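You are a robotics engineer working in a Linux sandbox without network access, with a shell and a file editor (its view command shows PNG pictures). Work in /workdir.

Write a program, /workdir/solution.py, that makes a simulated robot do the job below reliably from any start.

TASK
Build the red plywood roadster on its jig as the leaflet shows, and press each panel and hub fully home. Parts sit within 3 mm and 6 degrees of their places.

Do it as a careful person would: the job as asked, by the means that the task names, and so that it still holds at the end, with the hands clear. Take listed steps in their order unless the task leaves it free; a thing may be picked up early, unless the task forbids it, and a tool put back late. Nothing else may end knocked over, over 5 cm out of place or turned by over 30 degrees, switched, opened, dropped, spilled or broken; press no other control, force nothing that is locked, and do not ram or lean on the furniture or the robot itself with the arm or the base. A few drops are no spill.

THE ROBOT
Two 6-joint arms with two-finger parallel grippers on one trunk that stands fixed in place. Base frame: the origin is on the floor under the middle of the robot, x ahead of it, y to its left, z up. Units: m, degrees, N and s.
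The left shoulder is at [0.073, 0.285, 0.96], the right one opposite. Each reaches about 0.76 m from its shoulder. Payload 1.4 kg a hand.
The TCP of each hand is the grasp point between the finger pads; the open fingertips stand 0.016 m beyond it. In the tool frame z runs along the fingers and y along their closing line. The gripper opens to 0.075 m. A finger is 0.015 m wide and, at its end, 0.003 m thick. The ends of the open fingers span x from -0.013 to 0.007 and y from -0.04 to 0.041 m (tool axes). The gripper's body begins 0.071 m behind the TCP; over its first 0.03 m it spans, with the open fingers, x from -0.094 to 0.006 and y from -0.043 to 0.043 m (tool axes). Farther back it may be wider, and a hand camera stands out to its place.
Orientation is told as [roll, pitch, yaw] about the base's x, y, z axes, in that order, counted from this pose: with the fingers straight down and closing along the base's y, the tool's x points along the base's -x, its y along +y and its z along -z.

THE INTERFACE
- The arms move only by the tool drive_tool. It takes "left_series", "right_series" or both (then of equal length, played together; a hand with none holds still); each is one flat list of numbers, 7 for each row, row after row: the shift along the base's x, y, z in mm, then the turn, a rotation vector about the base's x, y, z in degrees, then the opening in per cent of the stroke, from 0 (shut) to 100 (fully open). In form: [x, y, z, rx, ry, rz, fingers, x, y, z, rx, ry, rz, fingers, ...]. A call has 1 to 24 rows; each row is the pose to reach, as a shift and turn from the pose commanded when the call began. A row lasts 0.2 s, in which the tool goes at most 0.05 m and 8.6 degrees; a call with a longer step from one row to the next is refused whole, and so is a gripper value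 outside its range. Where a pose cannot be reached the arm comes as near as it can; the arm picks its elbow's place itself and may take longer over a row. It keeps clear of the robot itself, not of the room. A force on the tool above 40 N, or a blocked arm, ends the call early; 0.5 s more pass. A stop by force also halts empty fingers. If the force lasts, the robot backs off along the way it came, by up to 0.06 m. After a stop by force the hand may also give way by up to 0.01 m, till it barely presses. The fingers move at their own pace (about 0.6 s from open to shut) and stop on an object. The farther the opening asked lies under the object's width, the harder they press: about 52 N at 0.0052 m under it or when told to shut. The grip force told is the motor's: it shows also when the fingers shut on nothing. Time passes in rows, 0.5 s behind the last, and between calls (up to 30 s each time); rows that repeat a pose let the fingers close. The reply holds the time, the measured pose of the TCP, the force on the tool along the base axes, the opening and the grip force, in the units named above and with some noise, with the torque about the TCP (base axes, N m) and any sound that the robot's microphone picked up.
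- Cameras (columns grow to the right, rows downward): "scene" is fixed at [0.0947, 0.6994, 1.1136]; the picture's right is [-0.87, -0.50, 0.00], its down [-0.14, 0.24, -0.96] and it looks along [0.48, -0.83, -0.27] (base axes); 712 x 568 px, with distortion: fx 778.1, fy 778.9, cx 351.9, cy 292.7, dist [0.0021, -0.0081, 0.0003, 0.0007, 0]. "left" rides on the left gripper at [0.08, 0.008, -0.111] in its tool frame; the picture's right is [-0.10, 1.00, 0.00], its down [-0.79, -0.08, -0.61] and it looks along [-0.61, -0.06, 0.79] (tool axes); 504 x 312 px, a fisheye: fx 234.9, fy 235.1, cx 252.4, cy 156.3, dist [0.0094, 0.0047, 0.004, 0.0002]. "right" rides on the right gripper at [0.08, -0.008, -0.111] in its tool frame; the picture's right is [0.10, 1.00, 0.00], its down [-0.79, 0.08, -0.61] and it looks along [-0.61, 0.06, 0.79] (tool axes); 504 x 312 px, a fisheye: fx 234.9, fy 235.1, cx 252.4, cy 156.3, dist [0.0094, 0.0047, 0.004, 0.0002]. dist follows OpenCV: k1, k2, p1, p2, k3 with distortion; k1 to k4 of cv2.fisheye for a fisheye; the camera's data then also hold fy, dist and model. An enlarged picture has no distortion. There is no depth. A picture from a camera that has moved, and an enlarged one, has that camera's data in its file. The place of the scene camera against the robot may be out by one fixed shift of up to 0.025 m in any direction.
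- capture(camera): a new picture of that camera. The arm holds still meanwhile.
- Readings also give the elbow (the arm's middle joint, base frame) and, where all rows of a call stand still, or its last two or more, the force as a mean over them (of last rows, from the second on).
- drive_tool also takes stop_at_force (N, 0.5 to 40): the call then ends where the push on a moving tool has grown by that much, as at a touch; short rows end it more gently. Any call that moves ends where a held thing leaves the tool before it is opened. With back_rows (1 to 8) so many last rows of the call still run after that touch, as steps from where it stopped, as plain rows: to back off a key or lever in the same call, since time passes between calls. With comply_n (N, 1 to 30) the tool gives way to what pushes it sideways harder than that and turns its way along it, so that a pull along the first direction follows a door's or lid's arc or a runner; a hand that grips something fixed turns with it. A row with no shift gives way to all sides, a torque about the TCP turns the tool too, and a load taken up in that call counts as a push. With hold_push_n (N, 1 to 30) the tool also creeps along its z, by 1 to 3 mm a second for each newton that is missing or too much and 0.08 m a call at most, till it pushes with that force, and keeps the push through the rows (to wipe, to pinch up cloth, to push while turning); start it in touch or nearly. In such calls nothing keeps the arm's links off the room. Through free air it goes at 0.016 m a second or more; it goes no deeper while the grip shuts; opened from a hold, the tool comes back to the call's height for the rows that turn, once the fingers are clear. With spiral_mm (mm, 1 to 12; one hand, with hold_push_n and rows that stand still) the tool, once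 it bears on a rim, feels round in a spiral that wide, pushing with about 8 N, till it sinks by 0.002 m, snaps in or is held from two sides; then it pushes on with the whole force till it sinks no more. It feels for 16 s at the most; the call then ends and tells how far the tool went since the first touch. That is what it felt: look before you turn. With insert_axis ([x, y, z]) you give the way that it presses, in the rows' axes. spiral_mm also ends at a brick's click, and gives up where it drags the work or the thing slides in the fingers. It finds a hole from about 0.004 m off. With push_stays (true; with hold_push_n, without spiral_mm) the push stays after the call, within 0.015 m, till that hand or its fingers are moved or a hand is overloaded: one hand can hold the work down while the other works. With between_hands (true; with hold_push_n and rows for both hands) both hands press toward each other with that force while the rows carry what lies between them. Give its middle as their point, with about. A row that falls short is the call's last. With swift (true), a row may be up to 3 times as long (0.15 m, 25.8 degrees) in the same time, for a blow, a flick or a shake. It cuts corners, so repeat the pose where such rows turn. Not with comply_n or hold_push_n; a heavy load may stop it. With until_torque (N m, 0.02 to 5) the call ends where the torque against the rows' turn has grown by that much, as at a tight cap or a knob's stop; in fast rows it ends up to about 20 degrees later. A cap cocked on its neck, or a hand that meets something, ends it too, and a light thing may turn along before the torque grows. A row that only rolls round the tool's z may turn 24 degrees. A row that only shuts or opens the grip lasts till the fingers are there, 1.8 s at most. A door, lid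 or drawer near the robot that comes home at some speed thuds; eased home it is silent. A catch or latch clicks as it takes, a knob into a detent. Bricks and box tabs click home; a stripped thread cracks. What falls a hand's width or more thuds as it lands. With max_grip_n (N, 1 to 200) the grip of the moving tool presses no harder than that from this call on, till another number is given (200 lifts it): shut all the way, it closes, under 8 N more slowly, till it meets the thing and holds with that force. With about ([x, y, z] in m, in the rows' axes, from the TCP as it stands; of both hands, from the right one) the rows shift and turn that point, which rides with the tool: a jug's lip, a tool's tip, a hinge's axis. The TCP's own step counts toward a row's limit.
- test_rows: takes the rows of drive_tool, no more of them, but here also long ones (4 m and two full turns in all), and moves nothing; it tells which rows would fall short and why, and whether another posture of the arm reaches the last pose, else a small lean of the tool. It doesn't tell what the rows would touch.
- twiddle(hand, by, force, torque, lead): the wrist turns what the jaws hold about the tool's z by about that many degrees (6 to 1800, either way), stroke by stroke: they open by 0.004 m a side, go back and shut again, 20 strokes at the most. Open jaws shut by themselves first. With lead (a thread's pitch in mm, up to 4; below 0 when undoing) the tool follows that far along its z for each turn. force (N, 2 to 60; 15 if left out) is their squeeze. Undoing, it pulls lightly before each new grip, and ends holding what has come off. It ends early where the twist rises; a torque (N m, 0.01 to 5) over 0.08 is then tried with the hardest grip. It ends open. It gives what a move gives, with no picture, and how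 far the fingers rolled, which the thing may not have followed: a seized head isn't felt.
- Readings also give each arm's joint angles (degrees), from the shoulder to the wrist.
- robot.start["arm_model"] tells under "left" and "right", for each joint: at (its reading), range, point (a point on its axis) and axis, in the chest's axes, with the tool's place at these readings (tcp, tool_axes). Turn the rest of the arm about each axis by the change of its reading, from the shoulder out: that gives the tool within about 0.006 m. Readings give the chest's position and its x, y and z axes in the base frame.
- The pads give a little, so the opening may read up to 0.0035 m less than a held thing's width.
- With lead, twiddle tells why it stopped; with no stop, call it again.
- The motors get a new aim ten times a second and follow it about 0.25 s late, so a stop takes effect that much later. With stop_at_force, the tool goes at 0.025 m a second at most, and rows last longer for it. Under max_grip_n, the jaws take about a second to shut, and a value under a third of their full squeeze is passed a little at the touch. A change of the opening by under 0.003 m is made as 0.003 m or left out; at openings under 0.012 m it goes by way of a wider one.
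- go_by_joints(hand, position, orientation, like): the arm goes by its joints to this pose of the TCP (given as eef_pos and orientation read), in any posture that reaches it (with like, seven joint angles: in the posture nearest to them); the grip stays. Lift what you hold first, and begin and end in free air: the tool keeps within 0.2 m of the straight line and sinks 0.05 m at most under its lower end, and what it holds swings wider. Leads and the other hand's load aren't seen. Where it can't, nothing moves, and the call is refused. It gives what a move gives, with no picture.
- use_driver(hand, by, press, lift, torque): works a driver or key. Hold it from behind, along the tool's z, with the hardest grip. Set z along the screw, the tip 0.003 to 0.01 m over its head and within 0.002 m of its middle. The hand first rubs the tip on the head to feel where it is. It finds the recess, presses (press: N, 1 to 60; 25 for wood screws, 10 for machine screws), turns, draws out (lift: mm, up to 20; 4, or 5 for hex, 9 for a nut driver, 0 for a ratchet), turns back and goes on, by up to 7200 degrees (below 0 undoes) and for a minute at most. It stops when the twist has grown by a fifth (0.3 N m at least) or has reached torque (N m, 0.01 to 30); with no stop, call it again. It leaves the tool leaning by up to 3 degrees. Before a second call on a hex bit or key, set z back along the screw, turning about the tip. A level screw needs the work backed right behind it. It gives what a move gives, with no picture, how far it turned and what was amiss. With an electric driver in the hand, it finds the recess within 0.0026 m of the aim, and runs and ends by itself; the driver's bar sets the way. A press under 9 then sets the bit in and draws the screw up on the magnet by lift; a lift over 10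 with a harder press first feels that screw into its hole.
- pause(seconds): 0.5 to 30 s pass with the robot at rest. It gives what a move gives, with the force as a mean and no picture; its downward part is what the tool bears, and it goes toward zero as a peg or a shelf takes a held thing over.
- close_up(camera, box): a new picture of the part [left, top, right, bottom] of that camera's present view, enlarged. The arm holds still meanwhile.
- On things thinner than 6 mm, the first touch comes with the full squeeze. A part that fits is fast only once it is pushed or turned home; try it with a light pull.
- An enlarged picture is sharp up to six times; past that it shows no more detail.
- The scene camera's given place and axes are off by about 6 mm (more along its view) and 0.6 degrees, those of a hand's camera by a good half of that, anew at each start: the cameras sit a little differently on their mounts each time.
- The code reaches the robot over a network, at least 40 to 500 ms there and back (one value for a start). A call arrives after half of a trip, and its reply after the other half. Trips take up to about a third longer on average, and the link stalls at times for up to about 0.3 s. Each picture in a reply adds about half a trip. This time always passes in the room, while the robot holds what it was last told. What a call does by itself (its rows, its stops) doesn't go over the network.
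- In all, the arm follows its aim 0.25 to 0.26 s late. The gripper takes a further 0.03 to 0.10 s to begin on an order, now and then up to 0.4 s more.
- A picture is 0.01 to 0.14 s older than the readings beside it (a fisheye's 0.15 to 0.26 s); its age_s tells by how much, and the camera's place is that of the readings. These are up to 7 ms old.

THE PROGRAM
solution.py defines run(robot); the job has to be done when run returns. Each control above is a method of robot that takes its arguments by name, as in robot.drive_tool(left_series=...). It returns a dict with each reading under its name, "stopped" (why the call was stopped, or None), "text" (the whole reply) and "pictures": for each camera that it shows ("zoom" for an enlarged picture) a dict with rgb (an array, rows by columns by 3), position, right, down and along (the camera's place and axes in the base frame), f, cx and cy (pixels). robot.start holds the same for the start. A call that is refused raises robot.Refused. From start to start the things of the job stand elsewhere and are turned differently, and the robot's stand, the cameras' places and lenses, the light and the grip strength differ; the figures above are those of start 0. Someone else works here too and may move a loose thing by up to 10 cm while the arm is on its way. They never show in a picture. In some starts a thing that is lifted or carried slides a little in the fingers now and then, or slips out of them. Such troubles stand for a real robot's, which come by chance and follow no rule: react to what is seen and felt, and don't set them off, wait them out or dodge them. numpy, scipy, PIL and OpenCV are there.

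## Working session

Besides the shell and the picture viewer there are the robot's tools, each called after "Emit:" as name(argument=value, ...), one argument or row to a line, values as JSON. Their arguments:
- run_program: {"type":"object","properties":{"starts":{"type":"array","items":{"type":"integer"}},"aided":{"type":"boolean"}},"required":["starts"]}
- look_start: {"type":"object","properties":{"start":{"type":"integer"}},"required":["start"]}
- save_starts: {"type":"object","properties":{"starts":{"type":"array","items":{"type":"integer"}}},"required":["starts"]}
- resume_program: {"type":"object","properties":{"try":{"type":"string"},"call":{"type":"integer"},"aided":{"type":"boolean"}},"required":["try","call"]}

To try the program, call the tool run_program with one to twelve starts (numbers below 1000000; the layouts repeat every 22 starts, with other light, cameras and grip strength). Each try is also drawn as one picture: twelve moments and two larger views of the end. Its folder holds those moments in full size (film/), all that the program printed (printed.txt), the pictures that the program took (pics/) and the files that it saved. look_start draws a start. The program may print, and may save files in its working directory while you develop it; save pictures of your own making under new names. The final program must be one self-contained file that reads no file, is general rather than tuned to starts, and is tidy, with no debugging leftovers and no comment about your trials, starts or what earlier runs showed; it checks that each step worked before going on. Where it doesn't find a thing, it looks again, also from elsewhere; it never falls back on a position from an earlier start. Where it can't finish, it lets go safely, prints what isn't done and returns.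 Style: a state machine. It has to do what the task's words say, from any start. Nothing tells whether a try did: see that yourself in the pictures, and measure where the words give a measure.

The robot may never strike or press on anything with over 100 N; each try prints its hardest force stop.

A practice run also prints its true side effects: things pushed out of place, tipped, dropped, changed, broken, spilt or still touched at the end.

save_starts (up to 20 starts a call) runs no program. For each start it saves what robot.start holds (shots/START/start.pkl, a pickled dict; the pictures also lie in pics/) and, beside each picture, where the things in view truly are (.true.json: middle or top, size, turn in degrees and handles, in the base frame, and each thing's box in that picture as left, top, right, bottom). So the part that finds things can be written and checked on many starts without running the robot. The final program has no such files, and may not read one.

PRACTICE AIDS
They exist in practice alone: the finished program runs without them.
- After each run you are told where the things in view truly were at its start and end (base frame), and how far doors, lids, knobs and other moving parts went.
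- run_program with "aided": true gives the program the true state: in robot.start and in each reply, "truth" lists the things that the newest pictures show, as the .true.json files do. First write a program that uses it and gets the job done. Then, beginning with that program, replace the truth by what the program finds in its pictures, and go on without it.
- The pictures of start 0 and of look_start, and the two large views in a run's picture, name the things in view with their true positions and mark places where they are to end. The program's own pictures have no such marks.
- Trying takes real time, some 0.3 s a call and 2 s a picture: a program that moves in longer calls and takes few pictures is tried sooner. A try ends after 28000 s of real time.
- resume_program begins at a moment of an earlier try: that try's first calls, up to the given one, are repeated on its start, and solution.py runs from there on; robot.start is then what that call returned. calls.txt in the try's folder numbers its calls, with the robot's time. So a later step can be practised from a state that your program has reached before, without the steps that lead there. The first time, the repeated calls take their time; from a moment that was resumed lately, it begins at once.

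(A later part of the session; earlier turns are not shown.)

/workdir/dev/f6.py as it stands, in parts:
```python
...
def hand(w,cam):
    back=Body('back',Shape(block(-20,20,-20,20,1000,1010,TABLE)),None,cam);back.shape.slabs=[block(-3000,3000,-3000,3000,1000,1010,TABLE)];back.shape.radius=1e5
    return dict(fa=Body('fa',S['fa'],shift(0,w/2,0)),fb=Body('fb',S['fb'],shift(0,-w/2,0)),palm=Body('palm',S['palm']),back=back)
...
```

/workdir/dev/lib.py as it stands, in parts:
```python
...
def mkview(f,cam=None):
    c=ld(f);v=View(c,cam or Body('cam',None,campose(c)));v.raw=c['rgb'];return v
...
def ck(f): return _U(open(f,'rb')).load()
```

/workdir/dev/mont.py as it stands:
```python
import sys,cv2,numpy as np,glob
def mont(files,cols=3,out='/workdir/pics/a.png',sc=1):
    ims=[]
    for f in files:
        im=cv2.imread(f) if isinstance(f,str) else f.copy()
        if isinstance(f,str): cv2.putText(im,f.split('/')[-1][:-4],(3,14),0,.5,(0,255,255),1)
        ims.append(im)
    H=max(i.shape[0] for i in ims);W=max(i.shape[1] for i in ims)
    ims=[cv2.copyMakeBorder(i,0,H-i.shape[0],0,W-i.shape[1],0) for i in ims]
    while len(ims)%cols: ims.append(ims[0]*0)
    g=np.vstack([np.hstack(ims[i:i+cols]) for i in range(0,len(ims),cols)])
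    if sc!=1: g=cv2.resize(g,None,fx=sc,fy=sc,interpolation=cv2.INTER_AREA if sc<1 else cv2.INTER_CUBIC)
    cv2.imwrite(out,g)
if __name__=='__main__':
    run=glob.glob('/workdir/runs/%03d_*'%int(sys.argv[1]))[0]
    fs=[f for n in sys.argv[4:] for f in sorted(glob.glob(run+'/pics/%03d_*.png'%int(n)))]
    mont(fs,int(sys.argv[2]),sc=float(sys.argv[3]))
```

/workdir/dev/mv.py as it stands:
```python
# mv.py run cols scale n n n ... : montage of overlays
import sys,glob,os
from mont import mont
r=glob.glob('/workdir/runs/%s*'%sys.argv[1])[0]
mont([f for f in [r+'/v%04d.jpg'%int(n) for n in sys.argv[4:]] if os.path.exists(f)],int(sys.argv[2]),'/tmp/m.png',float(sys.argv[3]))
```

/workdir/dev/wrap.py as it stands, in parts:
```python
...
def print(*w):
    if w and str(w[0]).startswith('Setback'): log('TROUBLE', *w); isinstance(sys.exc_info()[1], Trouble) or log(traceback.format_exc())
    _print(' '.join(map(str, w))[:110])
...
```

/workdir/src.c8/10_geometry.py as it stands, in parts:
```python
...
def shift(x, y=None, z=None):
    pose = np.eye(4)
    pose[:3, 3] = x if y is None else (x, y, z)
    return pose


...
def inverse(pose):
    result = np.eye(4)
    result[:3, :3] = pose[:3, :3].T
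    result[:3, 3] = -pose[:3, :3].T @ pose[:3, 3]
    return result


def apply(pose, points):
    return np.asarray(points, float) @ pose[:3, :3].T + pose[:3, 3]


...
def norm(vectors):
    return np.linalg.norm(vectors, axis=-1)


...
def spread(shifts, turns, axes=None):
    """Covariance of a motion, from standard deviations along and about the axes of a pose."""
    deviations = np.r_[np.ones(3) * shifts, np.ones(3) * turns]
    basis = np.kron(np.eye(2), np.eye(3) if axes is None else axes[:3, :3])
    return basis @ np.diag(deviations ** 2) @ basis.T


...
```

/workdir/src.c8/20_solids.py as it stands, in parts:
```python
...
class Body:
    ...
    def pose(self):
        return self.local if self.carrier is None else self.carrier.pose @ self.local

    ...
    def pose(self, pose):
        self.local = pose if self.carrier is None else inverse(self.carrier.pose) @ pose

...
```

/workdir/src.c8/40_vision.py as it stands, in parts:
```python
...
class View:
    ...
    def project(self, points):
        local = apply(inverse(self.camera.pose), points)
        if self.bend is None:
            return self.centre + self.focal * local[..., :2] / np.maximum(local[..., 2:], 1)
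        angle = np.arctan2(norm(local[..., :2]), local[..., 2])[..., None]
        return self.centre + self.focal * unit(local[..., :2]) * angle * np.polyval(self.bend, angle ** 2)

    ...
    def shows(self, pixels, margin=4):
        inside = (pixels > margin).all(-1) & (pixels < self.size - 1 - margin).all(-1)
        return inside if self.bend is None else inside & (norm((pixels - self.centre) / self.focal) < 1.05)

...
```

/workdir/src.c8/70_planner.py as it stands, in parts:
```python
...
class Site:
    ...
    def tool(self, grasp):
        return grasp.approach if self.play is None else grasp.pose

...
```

View /tmp/m.png

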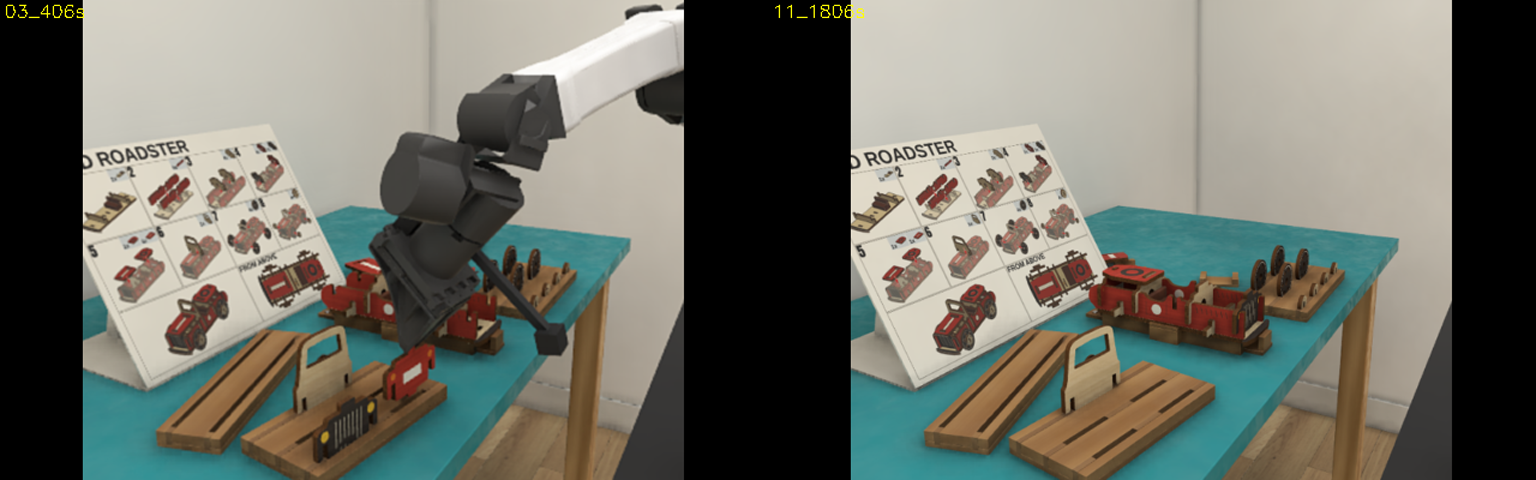

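```bash
cd /workdir/dev; cat > t5.py <<'E'
from lib import *
n,job=ck('/workdir/runs/034_start0/ck0465.pkl')
a=job.rig.arms[1];p=job.part;g=job.route[0].grasp
T=inverse(p.pose)@a.tool.pose
print(g.pose.round(2),g.approach.round(2),T.round(2),apply(T,[(5.5,0,16),(7,0,14.5),(-4,0,16),(-7,0,14.5)]),apply(g.pose,[(5.5,0,16),(7,0,14.5),(-4,0,16),(-7,0,14.5)]))
a.hand.spread(g.opening);a.play.local=shift(a.linkage.pose[:3,:3].T@np.array([3.7,-.9,0]))@a.play.local
import glob
fs=sorted(glob.glob('/workdir/runs/034_start0/pics/*_zoom.json'))
E
python3 t5.py; cd ../runs/034_start0; awk '$4!="drive_tool" && $4!="go_by_joints" && $4!="test_rows"{n++} $1>=463 && $1<=464{print n, $0}' calls.txt
```

```text
[[ -0.82   0.     0.57 -28.35]
 [  0.     1.     0.     0.  ]
 [ -0.57   0.    -0.82  10.81]
 [  0.     0.     0.     1.  ]] [[ -0.82   0.     0.57 -28.35]
 [  0.     1.     0.     0.  ]
 [ -0.57   0.    -0.82  10.81]
 [  0.     0.     0.     1.  ]] [[ -0.83  -0.     0.56 -31.24]
 [ -0.     1.    -0.    -0.51]
 [ -0.56  -0.    -0.83  10.49]
 [  0.     0.     0.     1.  ]] [[-26.84  -0.54  -5.85]
 [-28.92  -0.54  -5.45]
 [-18.96  -0.51  -0.53]
 [-17.32  -0.5    2.39]] [[-23.68   0.    -5.45]
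 [-25.77   0.    -5.08]
 [-15.9    0.     0.  ]
 [-14.3    0.     2.95]]
214 463 636.9 s close_up
215 464 637.3 s close_up
```

```bash
cd /workdir/dev; cat > t5.py <<'E'
from lib import *
P=np.array([730,-255,750.]);out=[]
for f in sorted(glob.glob('/workdir/runs/034_start0/pics/*right.png'))[-40:]:
    v=mkview(f);px=v.project(P);d=norm(v.camera.pose[:3,3]-P)
    key=tuple((px/15).round())
    if v.shows(px) and key not in [o[0] for o in out]:
        x,y=px.astype(int);im=np.pad(v.raw,((50,50),(50,50),(0,0)))[y:y+100,x:x+100];out.append((key,cv2.resize(im,None,fx=3,fy=3,interpolation=cv2.INTER_CUBIC)[:,:,::-1]))
cv2.imwrite('/tmp/m.png',np.hstack([o[1] for o in out[:5]]))
E
python3 t5.py
```

```text
(no output)
```

View /tmp/m.png

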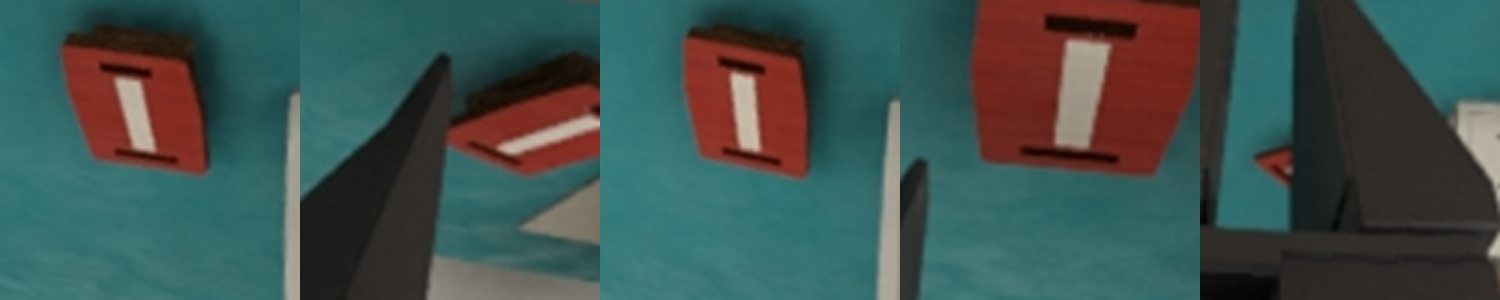

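```bash
cd /workdir/dev; cat > t5.py <<'E'
from lib import *
P=np.array([730,-255,750.]);out=[]
for f in sorted(glob.glob('/workdir/runs/034_start0/pics/*right.png'))[-5:]:
    v=mkview(f);px=v.project(P)
    x,y=px.astype(int);im=np.pad(v.raw,((50,50),(50,50),(0,0)))[y:y+100,x:x+100];out.append(cv2.resize(im,None,fx=3,fy=3,interpolation=cv2.INTER_CUBIC)[:,:,::-1])
cv2.imwrite('/tmp/m.png',np.hstack(out))
E
python3 t5.py
```

```text
(no output)
```

View /tmp/m.png

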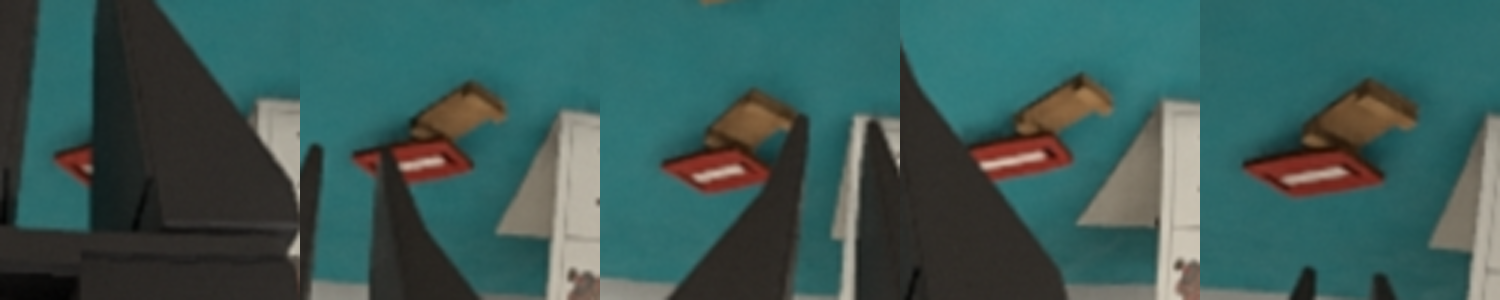

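```bash
cd /workdir; for r in runs/034*; do echo $r; awk '/STATE (pick|hand_over|regrasp)/{s=$4" "$5" "$6} /== width/{print "   ", $1, s, $5, $6}' $r/log.txt | grep -v "wheel\|hub" | sed 's/t=[0-9]*//' | tr -s ' ' | tr '\n' ';' | sed 's/\[//g'; echo; done
```

```text
runs/034_start0
 53 pick left side 5.80 6; 105 pick right side 5.40 6; 167 pick rear wall 28.80 30; 237 pick front wall 28.80 30; 287 pick tailboard 10.90 12; 353 pick radiator 18.90 20; 409 pick rear deck 55.00 56; 465 pick engine cover 0.00 54.50;
runs/034_start12
 50 pick left side 5.50 6; 117 pick right side 49.40 50.60; 523 pick right side 27.80 28; 544 hand_over right side 14.30 15.60; 614 pick rear wall 14.30 30;
runs/034_start16
 45 pick left side 49.40 50.60; 69 hand_over left side 5.10 6; 126 regrasp left side 5.70 6; 153 pick right side 14.60 15.60; 172 hand_over right side 5.10 6; 197 hand_over right side 5.10 6; 264 regrasp right side 5.40 6; 299 pick rear wall 28.60 30; 360 pick front wall 28.60 30; 434 pick tailboard 10.80 12; 509 pick radiator 18.60 20; 568 pick rear deck 54.80 56; 618 pick engine cover 53.70 54.50; 672 pick windscreen 66.70 67.50; 738 pick rear left 5.10 6; 796 pick rear right 5.10 6; 849 pick front left 5.10 6; 901 pick front right 5.10 6; 950 pick rear left 5.10 6; 1007 regrasp rear left 25.10 26; 1042 pick rear right 5.10 6; 1163 regrasp rear right 24.80 26; 1198 regrasp rear right 24.80 26; 1235 regrasp rear right 24.80 26; 1275 regrasp rear right 25.10 26; 1316 regrasp rear right 25.10 26;
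runs/034_start2
 44 pick left side 49.30 50.60; 77 hand_over left side 59.30 60.60;
runs/034_start3
 45 pick left side 5.70 6; 96 pick right side 5.50 6; 154 pick rear wall 28.90 30; 216 pick front wall 28.60 30; 280 pick tailboard 10.90 12; 342 pick radiator 18.70 20; 393 pick rear deck 54.90 56; 449 pick engine cover 54.10 54.50; 498 pick windscreen 66.60 67.50; 565 pick rear left 5.20 6; 630 pick rear right 5.20 6; 681 pick front left 5.20 6; 738 pick front right 5.20 6; 792 pick rear left 5.20 6;
runs/034_start7
 54 pick left side 52.60 53.60; 75 hand_over left side 5.00 6; 139 regrasp left side 5.60 6; 169 pick right side 14.60 15.60; 200 hand_over right side 5.20 6; 222 hand_over right side 5.40 6; 289 pick rear wall 28.80 30; 368 pick front wall 28.80 30; 427 pick tailboard 10.80 12; 487 pick radiator 18.70 20; 536 pick rear deck 55.10 56; 598 pick engine cover 54.20 54.50; 642 pick windscreen 66.10 67.50; 787 pick rear left 5.20 6; 838 pick rear right 5.20 6; 901 pick front left 5.00 6; 961 pick front right 5.00 6; 1021 pick rear left 5.00 6; 1070 regrasp rear left 25.00 26; 1107 regrasp rear left 25.00 26; 1149 regrasp rear left 25.00 26; 1182 pick rear right 5.00 6; 1282 regrasp rear right 24.80 26; 1314 pick front left 5.00 6; 1371 regrasp front left 25.40 26; 1404 pick front right 5.00 6; 1460 regrasp front right 25.20 26; 1494 regrasp front right 25.00 26;
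```

```bash
cd /workdir; awk '/STATE hand_over/{f=1} f{print; if(++n>36) exit}' runs/034_start2/log.txt | cut -c1-420 | grep -v "  see"; grep -A3 -B6 "TROUBLE Setback in hand_over" runs/034_start7/log.txt | cut -c1-420| grep -v "  see"
```

```text
[48 79s] STATE hand_over left side t=74
[48 80s]   travel left 0.00 29.70
[53 89s]   travel right 0.00 3.80
[54 93s] !! drive_tool None ["right hand out of reach, approached as far as the arm can: row 19 (row 19: the arm would meet the robot's body; short by 0.009 m and 4.0 degrees)"]
[54 93s] TROUBLE Setback in hand_over: the right arm stopped: time: 90.0
[54 93s] STATE recover left side t=90
[54 93s] STATE carry left side t=90
[56 94s] held off plan by [ 0.12 -0.47  0.08 -0.06  0.   -0.13]
[56 95s] ['left', 'right', 'right'] 15.08
[56 95s] STATE hand_over left side t=90
[56 95s]   travel right 0.00 30.00
[58 99s]   travel left 0.00 30.00
[63 105s]   travel right 0.00 4.50
[69 114s]   servo r [ 0.9 -0.5 -0.7 -0.1  0.1 -0.2] -> [ 0.9 -0.5 -0.7 -0.1  0.1 -0.2] n 0
[76 121s]   servo r [ 2.9 -0.1 -3.6  0.2 -0.1 -0. ] -> [ 0.4 -0.5 -0.7  0.   0.1  0.1] n 4
[77 122s] == width 59.30 60.60 [-0.43  0.24  0.49 -0.09 -0.06 -0.15]
[79 127s]   travel left 2.20 7.20
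[81 132s] STATE carry left side t=139
[83 134s] held off plan by [ 0.03 -0.19  0.88 -0.21 -0.09 -0.03]
[83 134s] ['right', 'right'] 3.93
[83 134s] STATE offer left side t=139
[83 134s]   travel right 0.00 30.00
[173 270s] STATE hand_over right side t=278
[173 270s]   travel left 0.00 22.10
[177 279s]   travel right 0.00 24.90
[178 282s] !! drive_tool None ['right hand out of reach, approached as far as the arm can: row 23 (row 23: the arm would meet the other arm; short by 0.01 m and 4.0 degrees)']
[178 282s] TROUBLE Setback in hand_over: the right arm stopped: time: 293.5
[178 282s] STATE recover right side t=294
[178 282s] STATE carry right side t=294
```

```bash
cd /workdir; awk '/^\[81 132s\] STATE carry/{f=1} f{print; if(++n>62) exit}' runs/034_start2/log.txt | cut -c1-170 | grep -v "see chassis.*m[0-9] "
```

```text
[81 132s] STATE carry left side t=139
[82 133s]   see side S q0.63 s336 m0  [ 0.1 -0.8 -0.7  0.1  0.1 -0. ]
[83 134s]   see side Z q0.85 s217 m0  [-0.1  0.   0.1 -0.  -0.   0.1]
[83 134s] held off plan by [ 0.03 -0.19  0.88 -0.21 -0.09 -0.03]
[83 134s] ['right', 'right'] 3.93
[83 134s] STATE offer left side t=139
[83 134s]   travel right 0.00 30.00
[85 138s]   see side F q0.79 s162 m0  [ 0.   0.1 -0.   0.1  0.   0.1]
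[86 139s]   see side S q0.86 s700 m3  [-0.1  0.3 -0.2 -0.8 -0.1 -0.1]
[87 140s]   see side Z q0.81 s195 m1  [ 0.  -0.1  0.   0.1  0.  -0. ]
[89 143s]   see side S q0.84 s699 m0  [ 0.4  0.  -0.3 -0.2 -0.2 -0. ]
[90 144s]   see side Z q0.82 s213 m1  [ 0.  -0.1  0.1  0.2 -0.1  0. ]
[91 145s]   servo r [ 2.5  1.1  1.9  0.4 -0.6  0. ] -> [ 0.2 -0.2 -0.2 -0.  -0.   0.1] n 1
[92 146s]   see side S q0.84 s720 m0  [ 0.1 -0.4 -0.1 -0.2  0.  -0. ]
[93 147s]   see side Z q0.85 s217 m2  [-0.   0.1  0.3  0.2 -0.  -0. ]
[93 147s]   servo r [ 0.1  0.1 -0.   0.2 -0.   0.1] -> [ 0.1  0.1 -0.   0.2 -0.   0.1] n 0
[93 147s] STATE insert left side t=151
[95 149s]   see side S q0.85 s681 m0  [-0.1  0.2  0.1 -0.2 -0.2  0.1]
[96 150s]   see side Z q0.84 s190 m2  [ 0.  -0.1  0.1  0.2  0.  -0. ]
[96 150s]   gate 20 [-0.6  0.3 14.9 -0.1  0.2 -0. ] [-0.1   0.27  2.03]
[98 152s]   see side S q0.85 s637 m0  [-0.   0.2 -0.5 -0.1  0.   0.1]
[99 153s]   see side Z q0.88 s147 m4  [ 0.  -0.2  0.3  0.2  0.  -0.1]
[99 153s]   gate 11 [-0.2  0.1  5.3 -0.1  0.3 -0. ] [-0.08  0.17  2.  ]
[101 156s]   see chassis S q0.83 s428 m31  [-0.5 -0.4  0.1  0.   0.   0.2]
[101 156s]   see side S q0.80 s593 m3  [ 1.  -0.4  1.4  0.1 -0.1 -0.1]
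[102 157s]   see side Z q0.81 s131 m0  [-0.   0.  -0.1  0.1  0.   0. ]
[102 157s]   gate end [ 0.2  0.   1.  -0.1 -0.5  0.1] [-2.9  -2.53  6.14]
[102 157s] STATE press left side t=158
[104 160s] == push 14 False [ 0.5  0.5  1.3  0.4 -0.5  0.4] 59.30
[106 164s] == push 20 False [ 0.8  0.7  1.2  0.9 -0.5  0.4] 59.30
[108 166s] !! drive_tool stopped in row 8 (right hand): the arm was blocked; the commanded pose is now the measured one ['stopped in row 8 (right hand): the arm was block
[108 166s] == push 26 False [ 0.5  0.1  1.3  1.7 -0.6  0.5] 59.30
[111 169s] !! drive_tool stopped in row 9 (right hand): the arm was blocked; the commanded pose is now the measured one ['stopped in row 9 (right hand): the arm was block
[111 169s] == push 32 False [-0.3 -0.3  0.8  2.6 -0.8  0.6] 59.30
[111 169s] STATE let_go left side t=172
[115 173s]   see side S q0.82 s604 m2  [-0.  -0.5 -1.5 -0.9  0.2 -0.2]
[116 174s]   see side Z q0.88 s124 m1  [-0.  -0.   0.   0.2  0.  -0. ]
[118 177s] STATE check left side t=180
[119 178s]   see side F q0.09 s215 m5 BAD [-2.5 -0.2 -3.  -0.5 -1.2 -2.1]
[119 178s]   see side F q0.04 s189 m2 BAD [-1.5  0.4 -3.2 -1.6 -0.6 -1.6]
[120 181s]   see side S q0.05 s653 m4 BAD [ 0.8  2.1 -2.5 -0.2  0.6  0. ]
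[120 181s]   see side S q0.06 s682 m3 BAD [-0.3  0.8 -2.9  3.8 -0.1  0.7]
[121 184s]   see side Z q0.07 s310 m4 BAD [-3.  -0.4 -3.  -0.6 -0.7 -0.6]
```

```bash
cd /workdir; sed -n '1,200p' runs/034_start12/log.txt | awk '/STATE pick left/{f=1} f{print; if(++n>62) exit}'  | cut -c1-150 | tail -48
```

```text
[52 78s] STATE carry left side t=82
[53 79s]   see side S q0.76 s681 m1  [ 0.7  0.9 -0.5 -0.   0.2  0.2]
[54 80s]   see side Z q0.45 s175 m4 BAD [-0.  -1.7  0.4 -0.1 -0.1 -0.1]
[54 80s]   see side Z q0.75 s92 m18  [ 0.2  0.5  7.8  9.   3.3 -0.8]
[54 80s] held off plan by [-0.13 -0.48 -8.69  3.58 -8.85  0.49]
[54 80s] ['left', 'left'] 2.51
[54 80s] STATE offer left side t=82
[54 81s]   travel left 0.00 19.10
[57 90s]   see chassis F q0.88 s301 m3  [ 1.8 -1.8  1.1 -0.4 -0.7  0.2]
[57 90s]   see side F q0.66 s64 m17  [-0.2 -0.2 -0.4  0.  -2.3  0.1]
[58 91s]   see chassis S q0.93 s831 m0  [-0.1  0.1  0.   0.   0.1 -0. ]
[58 91s]   see side S q0.12 s664 m13 BAD [ 1.6 -1.  -0.5  0.6 -0.4  0. ]
[58 92s]   see side S q0.17 s709 m9 BAD [  4.6   0.1  -4.6   0.3 -11.9   0.1]
[59 93s]   see chassis Z q0.97 s436 m1  [-0.2  0.1  0.3 -0.  -0.   0. ]
[59 93s]   see side Z q0.59 s101 m2  [-0.4 -0.  -0.  -0.2 -0.2 -0. ]
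[61 97s]   see chassis S q0.84 s864 m8  [-0.2  0.4  0.  -0.   0.  -0.2]
[61 98s]   see side S q0.23 s683 m18 BAD [ 3.4 -1.1  0.4 -0.6 -1.8  0.5]
[61 98s]   see side S q0.18 s705 m7 BAD [  4.8  -0.4  -3.1  -0.5 -10.6   0.1]
[62 100s]   see chassis Z q0.95 s447 m2  [-0.   1.2 -0.7  0.1  0.   0.1]
[62 100s]   see side Z q0.62 s99 m32 BAD [ 0.3  0.1  0.5 -0.  -3.9  0.3]
[62 101s]   see side Z q0.65 s105 m1 BAD [-2.   0.1  1.  -0.3 -5.6  0.4]
[62 101s] TROUBLE Setback in offer: the left side is out of sight
[62 101s] STATE recover left side t=96
[63 104s] STATE carry left side t=100
[64 105s]   see side S q0.91 s707 m31  [ 3.8  0.7 -7.1  4.1 -5.9  0.9]
[65 106s]   see side Z q0.64 s182 m5  [ 1.1  0.4 -1.2 -0.1 -0.  -0.3]
[65 106s] held off plan by [-1.8   0.56  9.15 -3.67  8.41 -0.81]
[65 106s] ['left', 'left'] 1.64
[65 106s] STATE offer left side t=100
[65 106s]   travel left 0.00 30.00
[67 109s]   see chassis F q0.91 s260 m4  [ 0.4  0.9 -0.9  0.  -0.2 -0.7]
[67 110s]   see side F q0.66 s75 m3  [ 0.1 -0.1  0.  -0.3 -0.2  0. ]
[68 111s]   see chassis S q0.92 s789 m35  [-0.4  0.2 -0.   0.1  0.  -0.7]
[68 111s]   see side S q0.91 s700 m1  [ 0.  -0.1 -0.1  0.2  0.2 -0.1]
[69 112s]   see chassis Z q0.96 s502 m2  [-0.1  0.1  0.2  0.  -0.  -0.1]
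[69 112s]   see side Z q0.69 s185 m1  [ 0.1  0.  -0.   0.1  0.  -0. ]
[71 116s]   see chassis S q0.91 s857 m0  [-0.1 -0.  -0.  -0.   0.  -0.1]
[71 116s]   see side S q0.93 s710 m1  [-0.   0.4 -0.3  0.3  0.  -0.1]
[72 117s]   see chassis Z q0.96 s512 m1  [ 0.2  0.5 -0.2  0.1 -0.1 -0. ]
[72 117s]   see side Z q0.62 s178 m0  [ 0.1 -0.   0.  -0.1  0.   0. ]
[72 117s]   servo l [-0.2  0.  -0.9  0.1  0.1 -0.2] -> [-0.2  0.  -0.9  0.1  0.1 -0.2] n 0
[72 117s] STATE insert left side t=108
[74 120s]   see chassis S q0.89 s764 m0  [-0.  0. -0. -0. -0. -0.]
[74 120s]   see side S q0.91 s672 m2  [ 0.6  0.6  0.8  0.3 -0.1  0.1]
[75 122s]   see chassis Z q0.95 s450 m2  [-0.1  0.2 -0.6  0.2  0.1 -0.1]
[75 122s]   see side Z q0.59 s151 m3  [ 0.1 -0.1  0.1 -0.2  0.   0. ]
[75 122s]   gate 20 [-1.1 -0.1 14.5 -0.2  0.3 -0.2] [-1.61  0.89  1.58]
[77 125s]   see chassis S q0.89 s772 m3  [ 0.1 -0.2 -0.   0.   0.  -0.1]
```

```bash
cd /workdir/dev; python3 mv.py 034_start12 3 0.75 53 54 59 66 75 72; cd ..; grep -v "  see" runs/034_start12/log.txt | sed -n '/\[75 122s\]/,$p' | head -42 | cut -c1-150
```

```text
[75 122s]   gate 20 [-1.1 -0.1 14.5 -0.2  0.3 -0.2] [-1.61  0.89  1.58]
[78 127s]   gate 11 [-0.3 -0.4  8.3 -0.2  0.1 -0. ] [ 0.78 -0.29  1.87]
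[81 131s]   gate end [ 0.1 -0.   0.9  0.1 -0.2 -0. ] [0.13 0.29 7.55]
[81 131s] STATE press left side t=116
[83 135s] == push 14 False [ 0.4 -0.1  1.2 -0.1 -0.1  0. ] 5.50
[85 139s] !! drive_tool None ['heard: snap']
[85 139s] == push 20 True [ 0.2 -0.3 -0.1 -0.1 -0.2  0. ] 5.50
[85 139s] STATE let_go left side t=123
[91 147s] STATE check left side t=132
[94 150s] == final left side True True [-0.   0.  -0.   0.1  0.  -0. ]
[94 150s] STATE choose left side t=132
[94 151s] == right side 13.80 ['right', 'right']
[94 151s] STATE pick right side t=132
[94 152s]   travel left 0.00 20.00
[97 155s]   travel right 0.00 20.80
[105 163s]   servo r [ 1.6  1.9  5.   0.4 -0.4  0.2] -> [-1.  -0.5 -2.5 -0.3  0.4  0. ] n 2
[116 173s]   servo r [ -3.7  -1.7 -11.2  -0.5   0.7  -0.1] -> [-0.1 -0.4  0.7 -0.4  0.9 -0.3] n 8
[117 174s] == width 49.40 50.60 [ 0.27  0.46 -0.61  0.43 -0.87  0.29]
[119 178s] STATE carry right side t=177
[121 179s] held off plan by [ 0.04 -0.6  -0.54  0.36  0.33 -0.28]
[121 179s] ['right', 'right'] 5.49
[121 179s] STATE offer right side t=177
[121 180s]   travel right 0.00 17.40
[132 198s]   servo r [ 1.9 -1.3 -0.   0.3 -0.3 -0.2] -> [ 0.5 -0.2  0.5  0.5 -0.1  0. ] n 3
[134 200s]   servo r [ 0.2 -0.5  0.9  0.6  0.   0.1] -> [ 0.2 -0.5  0.9  0.6  0.   0.1] n 0
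[134 200s] STATE insert right side t=196
[137 205s]   gate 20 [ 1.2  2.1 19.9  0.2 -0.7 -0. ] [ 0.12 -0.18  1.61]
[138 207s]   swept -1.00 0.50 [-3.6 -1.4 19.2 -0.2  0.8 -0.3] [-0.34  1.27  1.92]
[141 211s]   gate 20 [-4.   0.2 12.8 -0.2  1.4  0.1] [-8.1  -1.59  1.95]
[144 215s]   gate 11 [0.2 0.6 9.  0.1 0.  0.1] [0.43 0.08 1.5 ]
[145 217s]   swept -1.00 0.50 [-2.   1.   3.4 -0.4  0.  -0.1] [ 8.96  1.5  -1.84]
[148 221s]   gate 11 [-0.2 -0.3  1.4 -0.6  0.3  0. ] [-7.98 -0.36  3.06]
[151 226s]   gate end [-0.1  0.   1.4  0.2  0.1 -0.1] [8.22 1.81 0.99]
[151 226s] STATE press right side t=214
[153 229s] == push 14 False [-1.2 -0.  -0.6  0.5  0.4 -0.2] 49.40
[155 232s] == push 20 False [-1.7  1.9 -0.9  1.8  0.3  0. ] 49.40
[157 234s] !! drive_tool stopped in row 9 (right hand): the arm was blocked; the commanded pose is now the measured one ['stopped in row 9 (right hand
[157 234s] == push 26 False [-2.6  2.7 -1.   2.   0.4  0.2] 49.40
[160 237s] !! drive_tool stopped in row 9 (right hand): the arm was blocked; the commanded pose is now the measured one ['stopped in row 9 (right hand
[160 237s] == push 32 False [-2.3  2.4 -2.8  2.1 -0.   0. ] 49.40
[160 237s] STATE let_go right side t=227
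[167 249s] STATE check right side t=236
```

View /tmp/m.png

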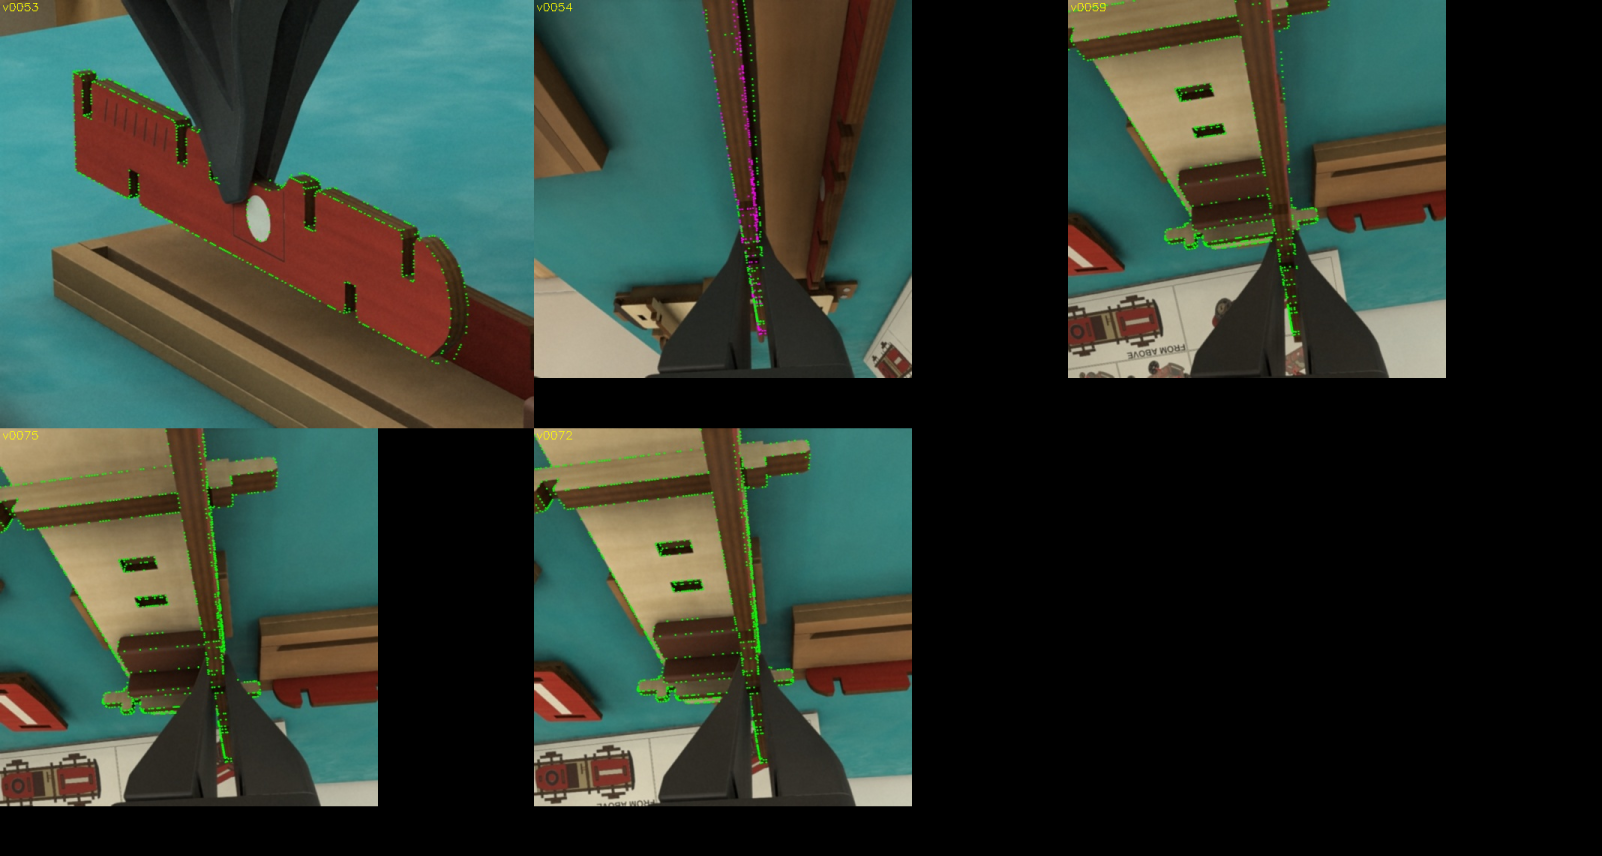

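```bash
cd /workdir; grep -v "  see\|travel\|STATE" runs/034_start16/log.txt | sed -n '/== rear right hub/,$p' | cut -c1-150 | sed 's/ [0-9]*s\]/]/; s/  */ /g; s/(right hand): the arm was blocked.*/BLOCKED/' | head -110
```

```text
[1025] == rear right hub 5.90 ['right', 'right']
[1033] servo r [-1.2 -0.9 -0.2 -0.2 0.4 0.2] -> [-1.2 -0.9 -0.2 -0.2 0.4 0.2] n 0
[1041] servo r [-0.8 -0.7 -2.4 0.3 0.5 0.3] -> [-0.3 1. -0.1 0.2 0.4 -0.1] n 5
[1042] == width 5.10 6 [-0.08 -0.75 0.03 -0.21 -0.27 0.2 ]
[1046] held off plan by [-1.45 0. 1.34 -0.52 1.72 0.44]
[1046] ['right', 'right'] 3.33
[1058] servo r [-0.5 4.4 -1.2 0.2 0.1 0. ] -> [-0.4 0.9 -0.2 0.1 0.1 0.2] n 5
[1061] servo r [-0.5 1.6 -0.4 0. 0.3 0.2] -> [-0.4 0.6 -0.3 -0.2 0.2 -0.4] n 1
[1063] servo r [-0.3 0.3 -0.3 -0.3 0.3 -0.5] -> [-0.3 0.3 -0.3 -0.3 0.3 -0.5] n 0
[1066] gate 8.50 [-0.3 -7.3 0.5 1.2 -0.1 0.2] [-0.42 -1.03 -0.51]
[1067] swept 1.00 0.50 [ 1.9 -5.9 1.2 1.7 -0.5 0.1] [ 0.65 -0.19 -0.19]
[1070] gate 8.50 [-0.4 -7.3 0.4 1.8 -0.6 -1.7] [ 1.07 -2.04 -0.61]
[1071] swept 1.00 0.32 [ 1.1 -8. 0.7 1.9 -0.7 0.4] [ 0.33 -0.49 -0.32]
[1074] gate 8.50 [-0.2 -7.3 0.4 1.6 -0.7 -0.5] [ 0.93 -2.4 -0.68]
[1075] swept 1.00 0.36 [ 0.7 -8.5 0.3 2.1 -0.8 0.2] [-2.29 -1.48 -0.6 ]
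[1078] gate 8.50 [-0.3 -7.3 0.5 2. -0.7 -0.1] [-0.85 -2.92 -0.83]
[1079] swept 1.00 0.53 [ 0.3 -8.8 0.3 2.1 -0.7 0.7] [-1.8 -1.17 -0.65]
[1082] gate 8.50 [-0.4 -7.4 0.5 2.2 -0.5 0. ] [ 0.23 -2.29 -0.57]
[1083] swept 1.00 0.85 [ 0.5 -9.3 0.2 2. -0.6 0.5] [-4.47 -1.66 -0.89]
[1086] gate 8.50 [-0.1 -7.3 0.5 1.8 -0.8 -0.3] [-0.79 -2.32 -0.33]
[1087] swept 1.00 1.19 [ 1.7 -9. 0.8 2.3 -0.9 0.5] [-1.23 -0.79 -0.64]
[1090] gate 8.50 [ 0.5 -7.1 0.3 2.1 -0.9 -0.3] [ 1.39 -2.09 -0.7 ]
[1091] swept -1.00 1.34 [-3.1 -7.5 -0.5 0.7 -0.5 -0.1] [ 0.61 -1.88 -1.11]
[1094] gate 8.50 [-0.5 -7.4 0.5 0.9 -0.3 0.6] [-0.93 -1.5 -0.46]
[1095] swept 1.00 1.28 [ 2.6 -7.9 1.3 2.2 -0.7 0.6] [ 0.38 -0.11 -0.65]
[1096] TROUBLE Setback in insert: the rear right hub does not go in
[1100] held off plan by [-0.42 -0.02 -0.23 0.29 -0.27 -0.23]
[1100] ['right', 'right'] 4.18
[1110] servo r [-0.8 3.7 0.2 0.2 -0.5 0.1] -> [-0.1 -0. -0.2 0.6 -0.3 0.3] n 3
[1113] servo r [ 0.4 -1.6 -0.3 0.5 -0.3 0.1] -> [-0.1 0.3 0. 0.3 -0.4 0.1] n 1
[1116] servo r [-0.3 1.1 -0.3 0.2 -0.4 0.1] -> [ 0.2 0.1 -0.2 -0.1 -0.5 -0. ] n 1
[1119] gate 8.50 [ 0.2 -7.3 0.6 0.3 0.1 -0.1] [ 0.31 -0.48 -0.4 ]
[1120] swept -1.00 0.50 [-0.7 -5.8 0.7 0.3 0.2 -0.2] [-0.35 -1.98 -0.74]
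[1123] gate 8.50 [ 0.3 -7.2 0.5 0.2 0. -0.4] [-1.92 -3.07 -0.6 ]
[1124] swept -1.00 0.55 [-0.9 -7.6 0.4 -0.3 0.2 -0.4] [-1.17 -2.46 -1.26]
[1127] gate 8.50 [-0.4 -7.1 0.4 0.2 0.4 0. ] [-1.03 -1.58 -0.63]
[1128] swept 1.00 0.63 [ 0.5 -7.9 0.6 0.5 0.3 0.1] [ 2.37 -0.17 -0.61]
[1131] gate 8.50 [-0.1 -6.8 0.2 0.1 0.2 -0.4] [ 0.28 -2.54 -0.8 ]
[1132] swept 1.00 0.85 [ 1.2 -8.2 0.1 0.6 0.2 0.1] [-0.61 -1.07 -0.62]
[1135] gate 8.50 [-0.2 -6.8 0.3 -0.2 0.2 -0.4] [ 0.66 -2.2 -1.1 ]
[1136] swept 1.00 0.98 [ 1.8 -5. 0.4 1.8 0.2 0.4] [ 0.34 -0.03 -0.54]
[1139] gate 8.50 [ 0.2 -3. 0.2 0.6 -0.3 -0.3] [-0.2 -2.67 -0.79]
[1142] gate end [ 0.4 -3. 0.3 0.5 -0.4 -0.2] [ 3.3 -1.52 0.05]
[1149] == final rear right hub True False [ 0.3 -4.6 -0.7 11.2 0.4 2. ]
[1149] == again right 2.84
[1157] servo r [ 1. 1.9 2.9 0.1 -0.1 -0. ] -> [-0. 0.9 0.6 -0. 0.1 0.1] n 2
[1162] servo r [-2.5 5.4 0.6 0.2 0.5 0.4] -> [ 0.2 0.6 0.1 -0.5 -0.1 0. ] n 2
[1163] == width 24.80 26 [-0.44 -0.61 -0.06 0.41 0.07 0.08]
[1167] == touched [ 0.7 -4.9 -1.4 9.9 1.2 1.5] [ 0.47 -3.32 -1.52 -0.62 0.58 -1.31]
[1169] == push 14 False [ 0.2 -5.3 -2.3 9.9 1.4 1.4] 24.30
[1171] == push 20 False [ 0.3 -5.1 -2.2 10. 1.4 1.2] 24.30
[1173] == push 26 False [ 0.2 -4.6 -2.1 10.2 1.6 0.9] 24.30
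[1175] !! drive_tool stopped in row 9 BLOCKED
[1175] == push 32 False [-0.1 -3.2 -1.8 10.5 1.8 0.9] 24.30
[1186] == final rear right hub True False [ 0.2 -4.2 -0.5 11.9 1.5 0.7]
[1186] == again right 2.98
[1192] servo r [ 1.2 0.5 2.6 -0.1 -0.1 0.1] -> [ 1.2 0.5 2.6 -0.1 -0.1 0.1] n 0
[1197] servo r [-2.6 5.8 -0.6 -0.1 0.3 0.5] -> [ 0.1 -0.1 0.2 0. -0.1 0.1] n 2
[1198] == width 24.80 26 [-0.11 0.1 -0.02 -0.03 0.08 -0.07]
[1202] == touched [ 0.4 -4.3 -0.6 11.5 -0.3 1.4] [ 0.45 -1.49 -1.11 -1.11 0.57 -1.11]
[1204] == push 14 False [ 0.2 -4.4 -1.6 11.5 -0.2 1.2] 24.30
[1206] == push 20 False [ 0.3 -4.5 -1.5 11.5 -0.2 1.2] 24.30
[1208] == push 26 False [ 0.3 -4.5 -1.6 11.5 -0.2 1.2] 24.30
[1210] !! drive_tool stopped in row 10 BLOCKED
[1210] == push 32 False [-0.4 -2.6 -0.8 11.8 0. 1.2] 24.30
[1213] !! drive_tool stopped in row 8 BLOCKED
[1213] == push 39 False [-0.1 2.6 -1.2 12.7 -0.1 1.4] 24.30
[1224] == final rear right hub True False [ 0.4 -5.3 0.1 -0.2 -0.3 -4.4]
[1224] == again right 2.80
[1230] servo r [ 0.9 1. 2. -0.1 -0.1 -0.1] -> [ 0.9 1. 2. -0.1 -0.1 -0.1] n 0
[1234] servo r [ 0.3 5.5 1.7 0.2 -0.1 0. ] -> [ 0.2 -0.8 0.2 -0.7 0. -0.3] n 1
[1235] == width 24.80 26 [-0.2 0.69 -0.19 0.71 -0.03 0.33]
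[1239] == touched [ 0.9 -4.8 -0.7 8.3 1.6 2.3] [ 0.19 -2.16 -0.33 0.08 0.64 -1.15]
[1241] == push 14 False [ 0.5 -5.5 -1.4 8.3 1.7 2.2] 24.30
[1243] == push 20 False [ 0.6 -5.3 -1.4 8.4 1.8 2.1] 24.30
[1245] == push 26 False [ 0.5 -4.8 -1.3 8.4 1.9 1.9] 24.30
[1247] !! drive_tool stopped in row 9 BLOCKED
[1247] == push 32 False [ 0. -2.6 -0.9 8.8 2.1 2. ] 24.30
[1250] !! drive_tool stopped in row 8 BLOCKED
[1250] == push 39 False [ 0.1 2.8 -1.5 9.7 2. 2.2] 24.30
[1253] !! drive_tool stopped in row 8 BLOCKED
[1253] == push 46 False [-0.3 4.4 -1.5 10. 2. 2.4] 24.30
[1264] == final rear right hub True False [-0.1 -4.9 -0.4 1.1 -0.8 -2.2]
[1264] == again right 2.81
[1270] servo r [ 1.1 1.3 2. 0.1 -0.3 0.2] -> [ 1.1 1.3 2. 0.1 -0.3 0.2] n 0
[1274] servo r [-1.1 4.5 0.8 0. 0. 0.3] -> [ 0.5 -0.9 0.2 -0.6 -0.2 -0. ] n 1
[1275] == width 25.10 26 [-0.39 0.73 -0.14 0.6 0.21 0. ]
[1279] == touched [ 0.4 -4.1 -0.4 10.3 -0.1 2.5] [ 0.17 1.3 -0.41 -0.03 0.21 -0.37]
[1281] == push 14 False [-0.1 -3.9 -1.9 10.3 0.1 2.5] 24.30
[1283] == push 20 False [ 0.1 -3.8 -1.9 10.3 0.2 2.4] 24.30
[1285] == push 26 False [ 0. -3.7 -2. 10.4 0.1 2.3] 24.30
[1287] !! drive_tool stopped in row 9 BLOCKED
[1287] == push 32 False [-0.4 -2.7 -1.3 10.6 0.3 2.4] 24.30
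[1290] !! drive_tool stopped in row 8 BLOCKED
[1290] == push 39 False [-0.4 -0.6 -1.1 10.9 0.3 2.3] 24.30
[1293] !! drive_tool stopped in row 8 BLOCKED
[1293] == push 46 False [-1.2 2. -1.3 11.3 0.4 2.5] 24.30
[1304] == final rear right hub True False [ 0. -4.9 -0.2 1. 0.1 -2.3]
[1304] == again right 2.81
[1310] servo r [ 1.2 0.6 0.8 0.1 -0.1 0. ] -> [ 1.2 0.6 0.8 0.1 -0.1 0. ] n 0
[1315] servo r [-0.5 3.6 0.7 -0. 0.1 0.2] -> [-0.4 0.1 -0.1 -0.6 0.2 -0. ] n 2
[1316] == width 25.10 26 [-0.26 -0.43 -0.02 0.58 -0.09 -0.02]
[1320] == touched [ 1.2 -4.9 -0.9 6.5 -0. 1.6] [ 0.32 -2. -0.55 -0.26 0.32 -0.92]
[1322] == push 14 False [ 0.9 -5.3 -2.1 6.5 0.2 1.5] 24.30
[1324] == push 20 False [ 0.9 -5.3 -2.3 6.4 0.2 1.4] 24.30
[1326] == push 26 False [ 1. -5.4 -2.2 6.5 0.2 1.3] 24.30
[1328] !! drive_tool stopped in row 9 BLOCKED
[1328] == push 32 False [ 0.1 -2.7 -1.5 6.8 0.4 1.4] 24.30
[1331] !! drive_tool stopped in row 8 BLOCKED
[1331] == push 39 False [ 0.4 0.2 -1.9 7.6 0.3 1.6] 24.30
```

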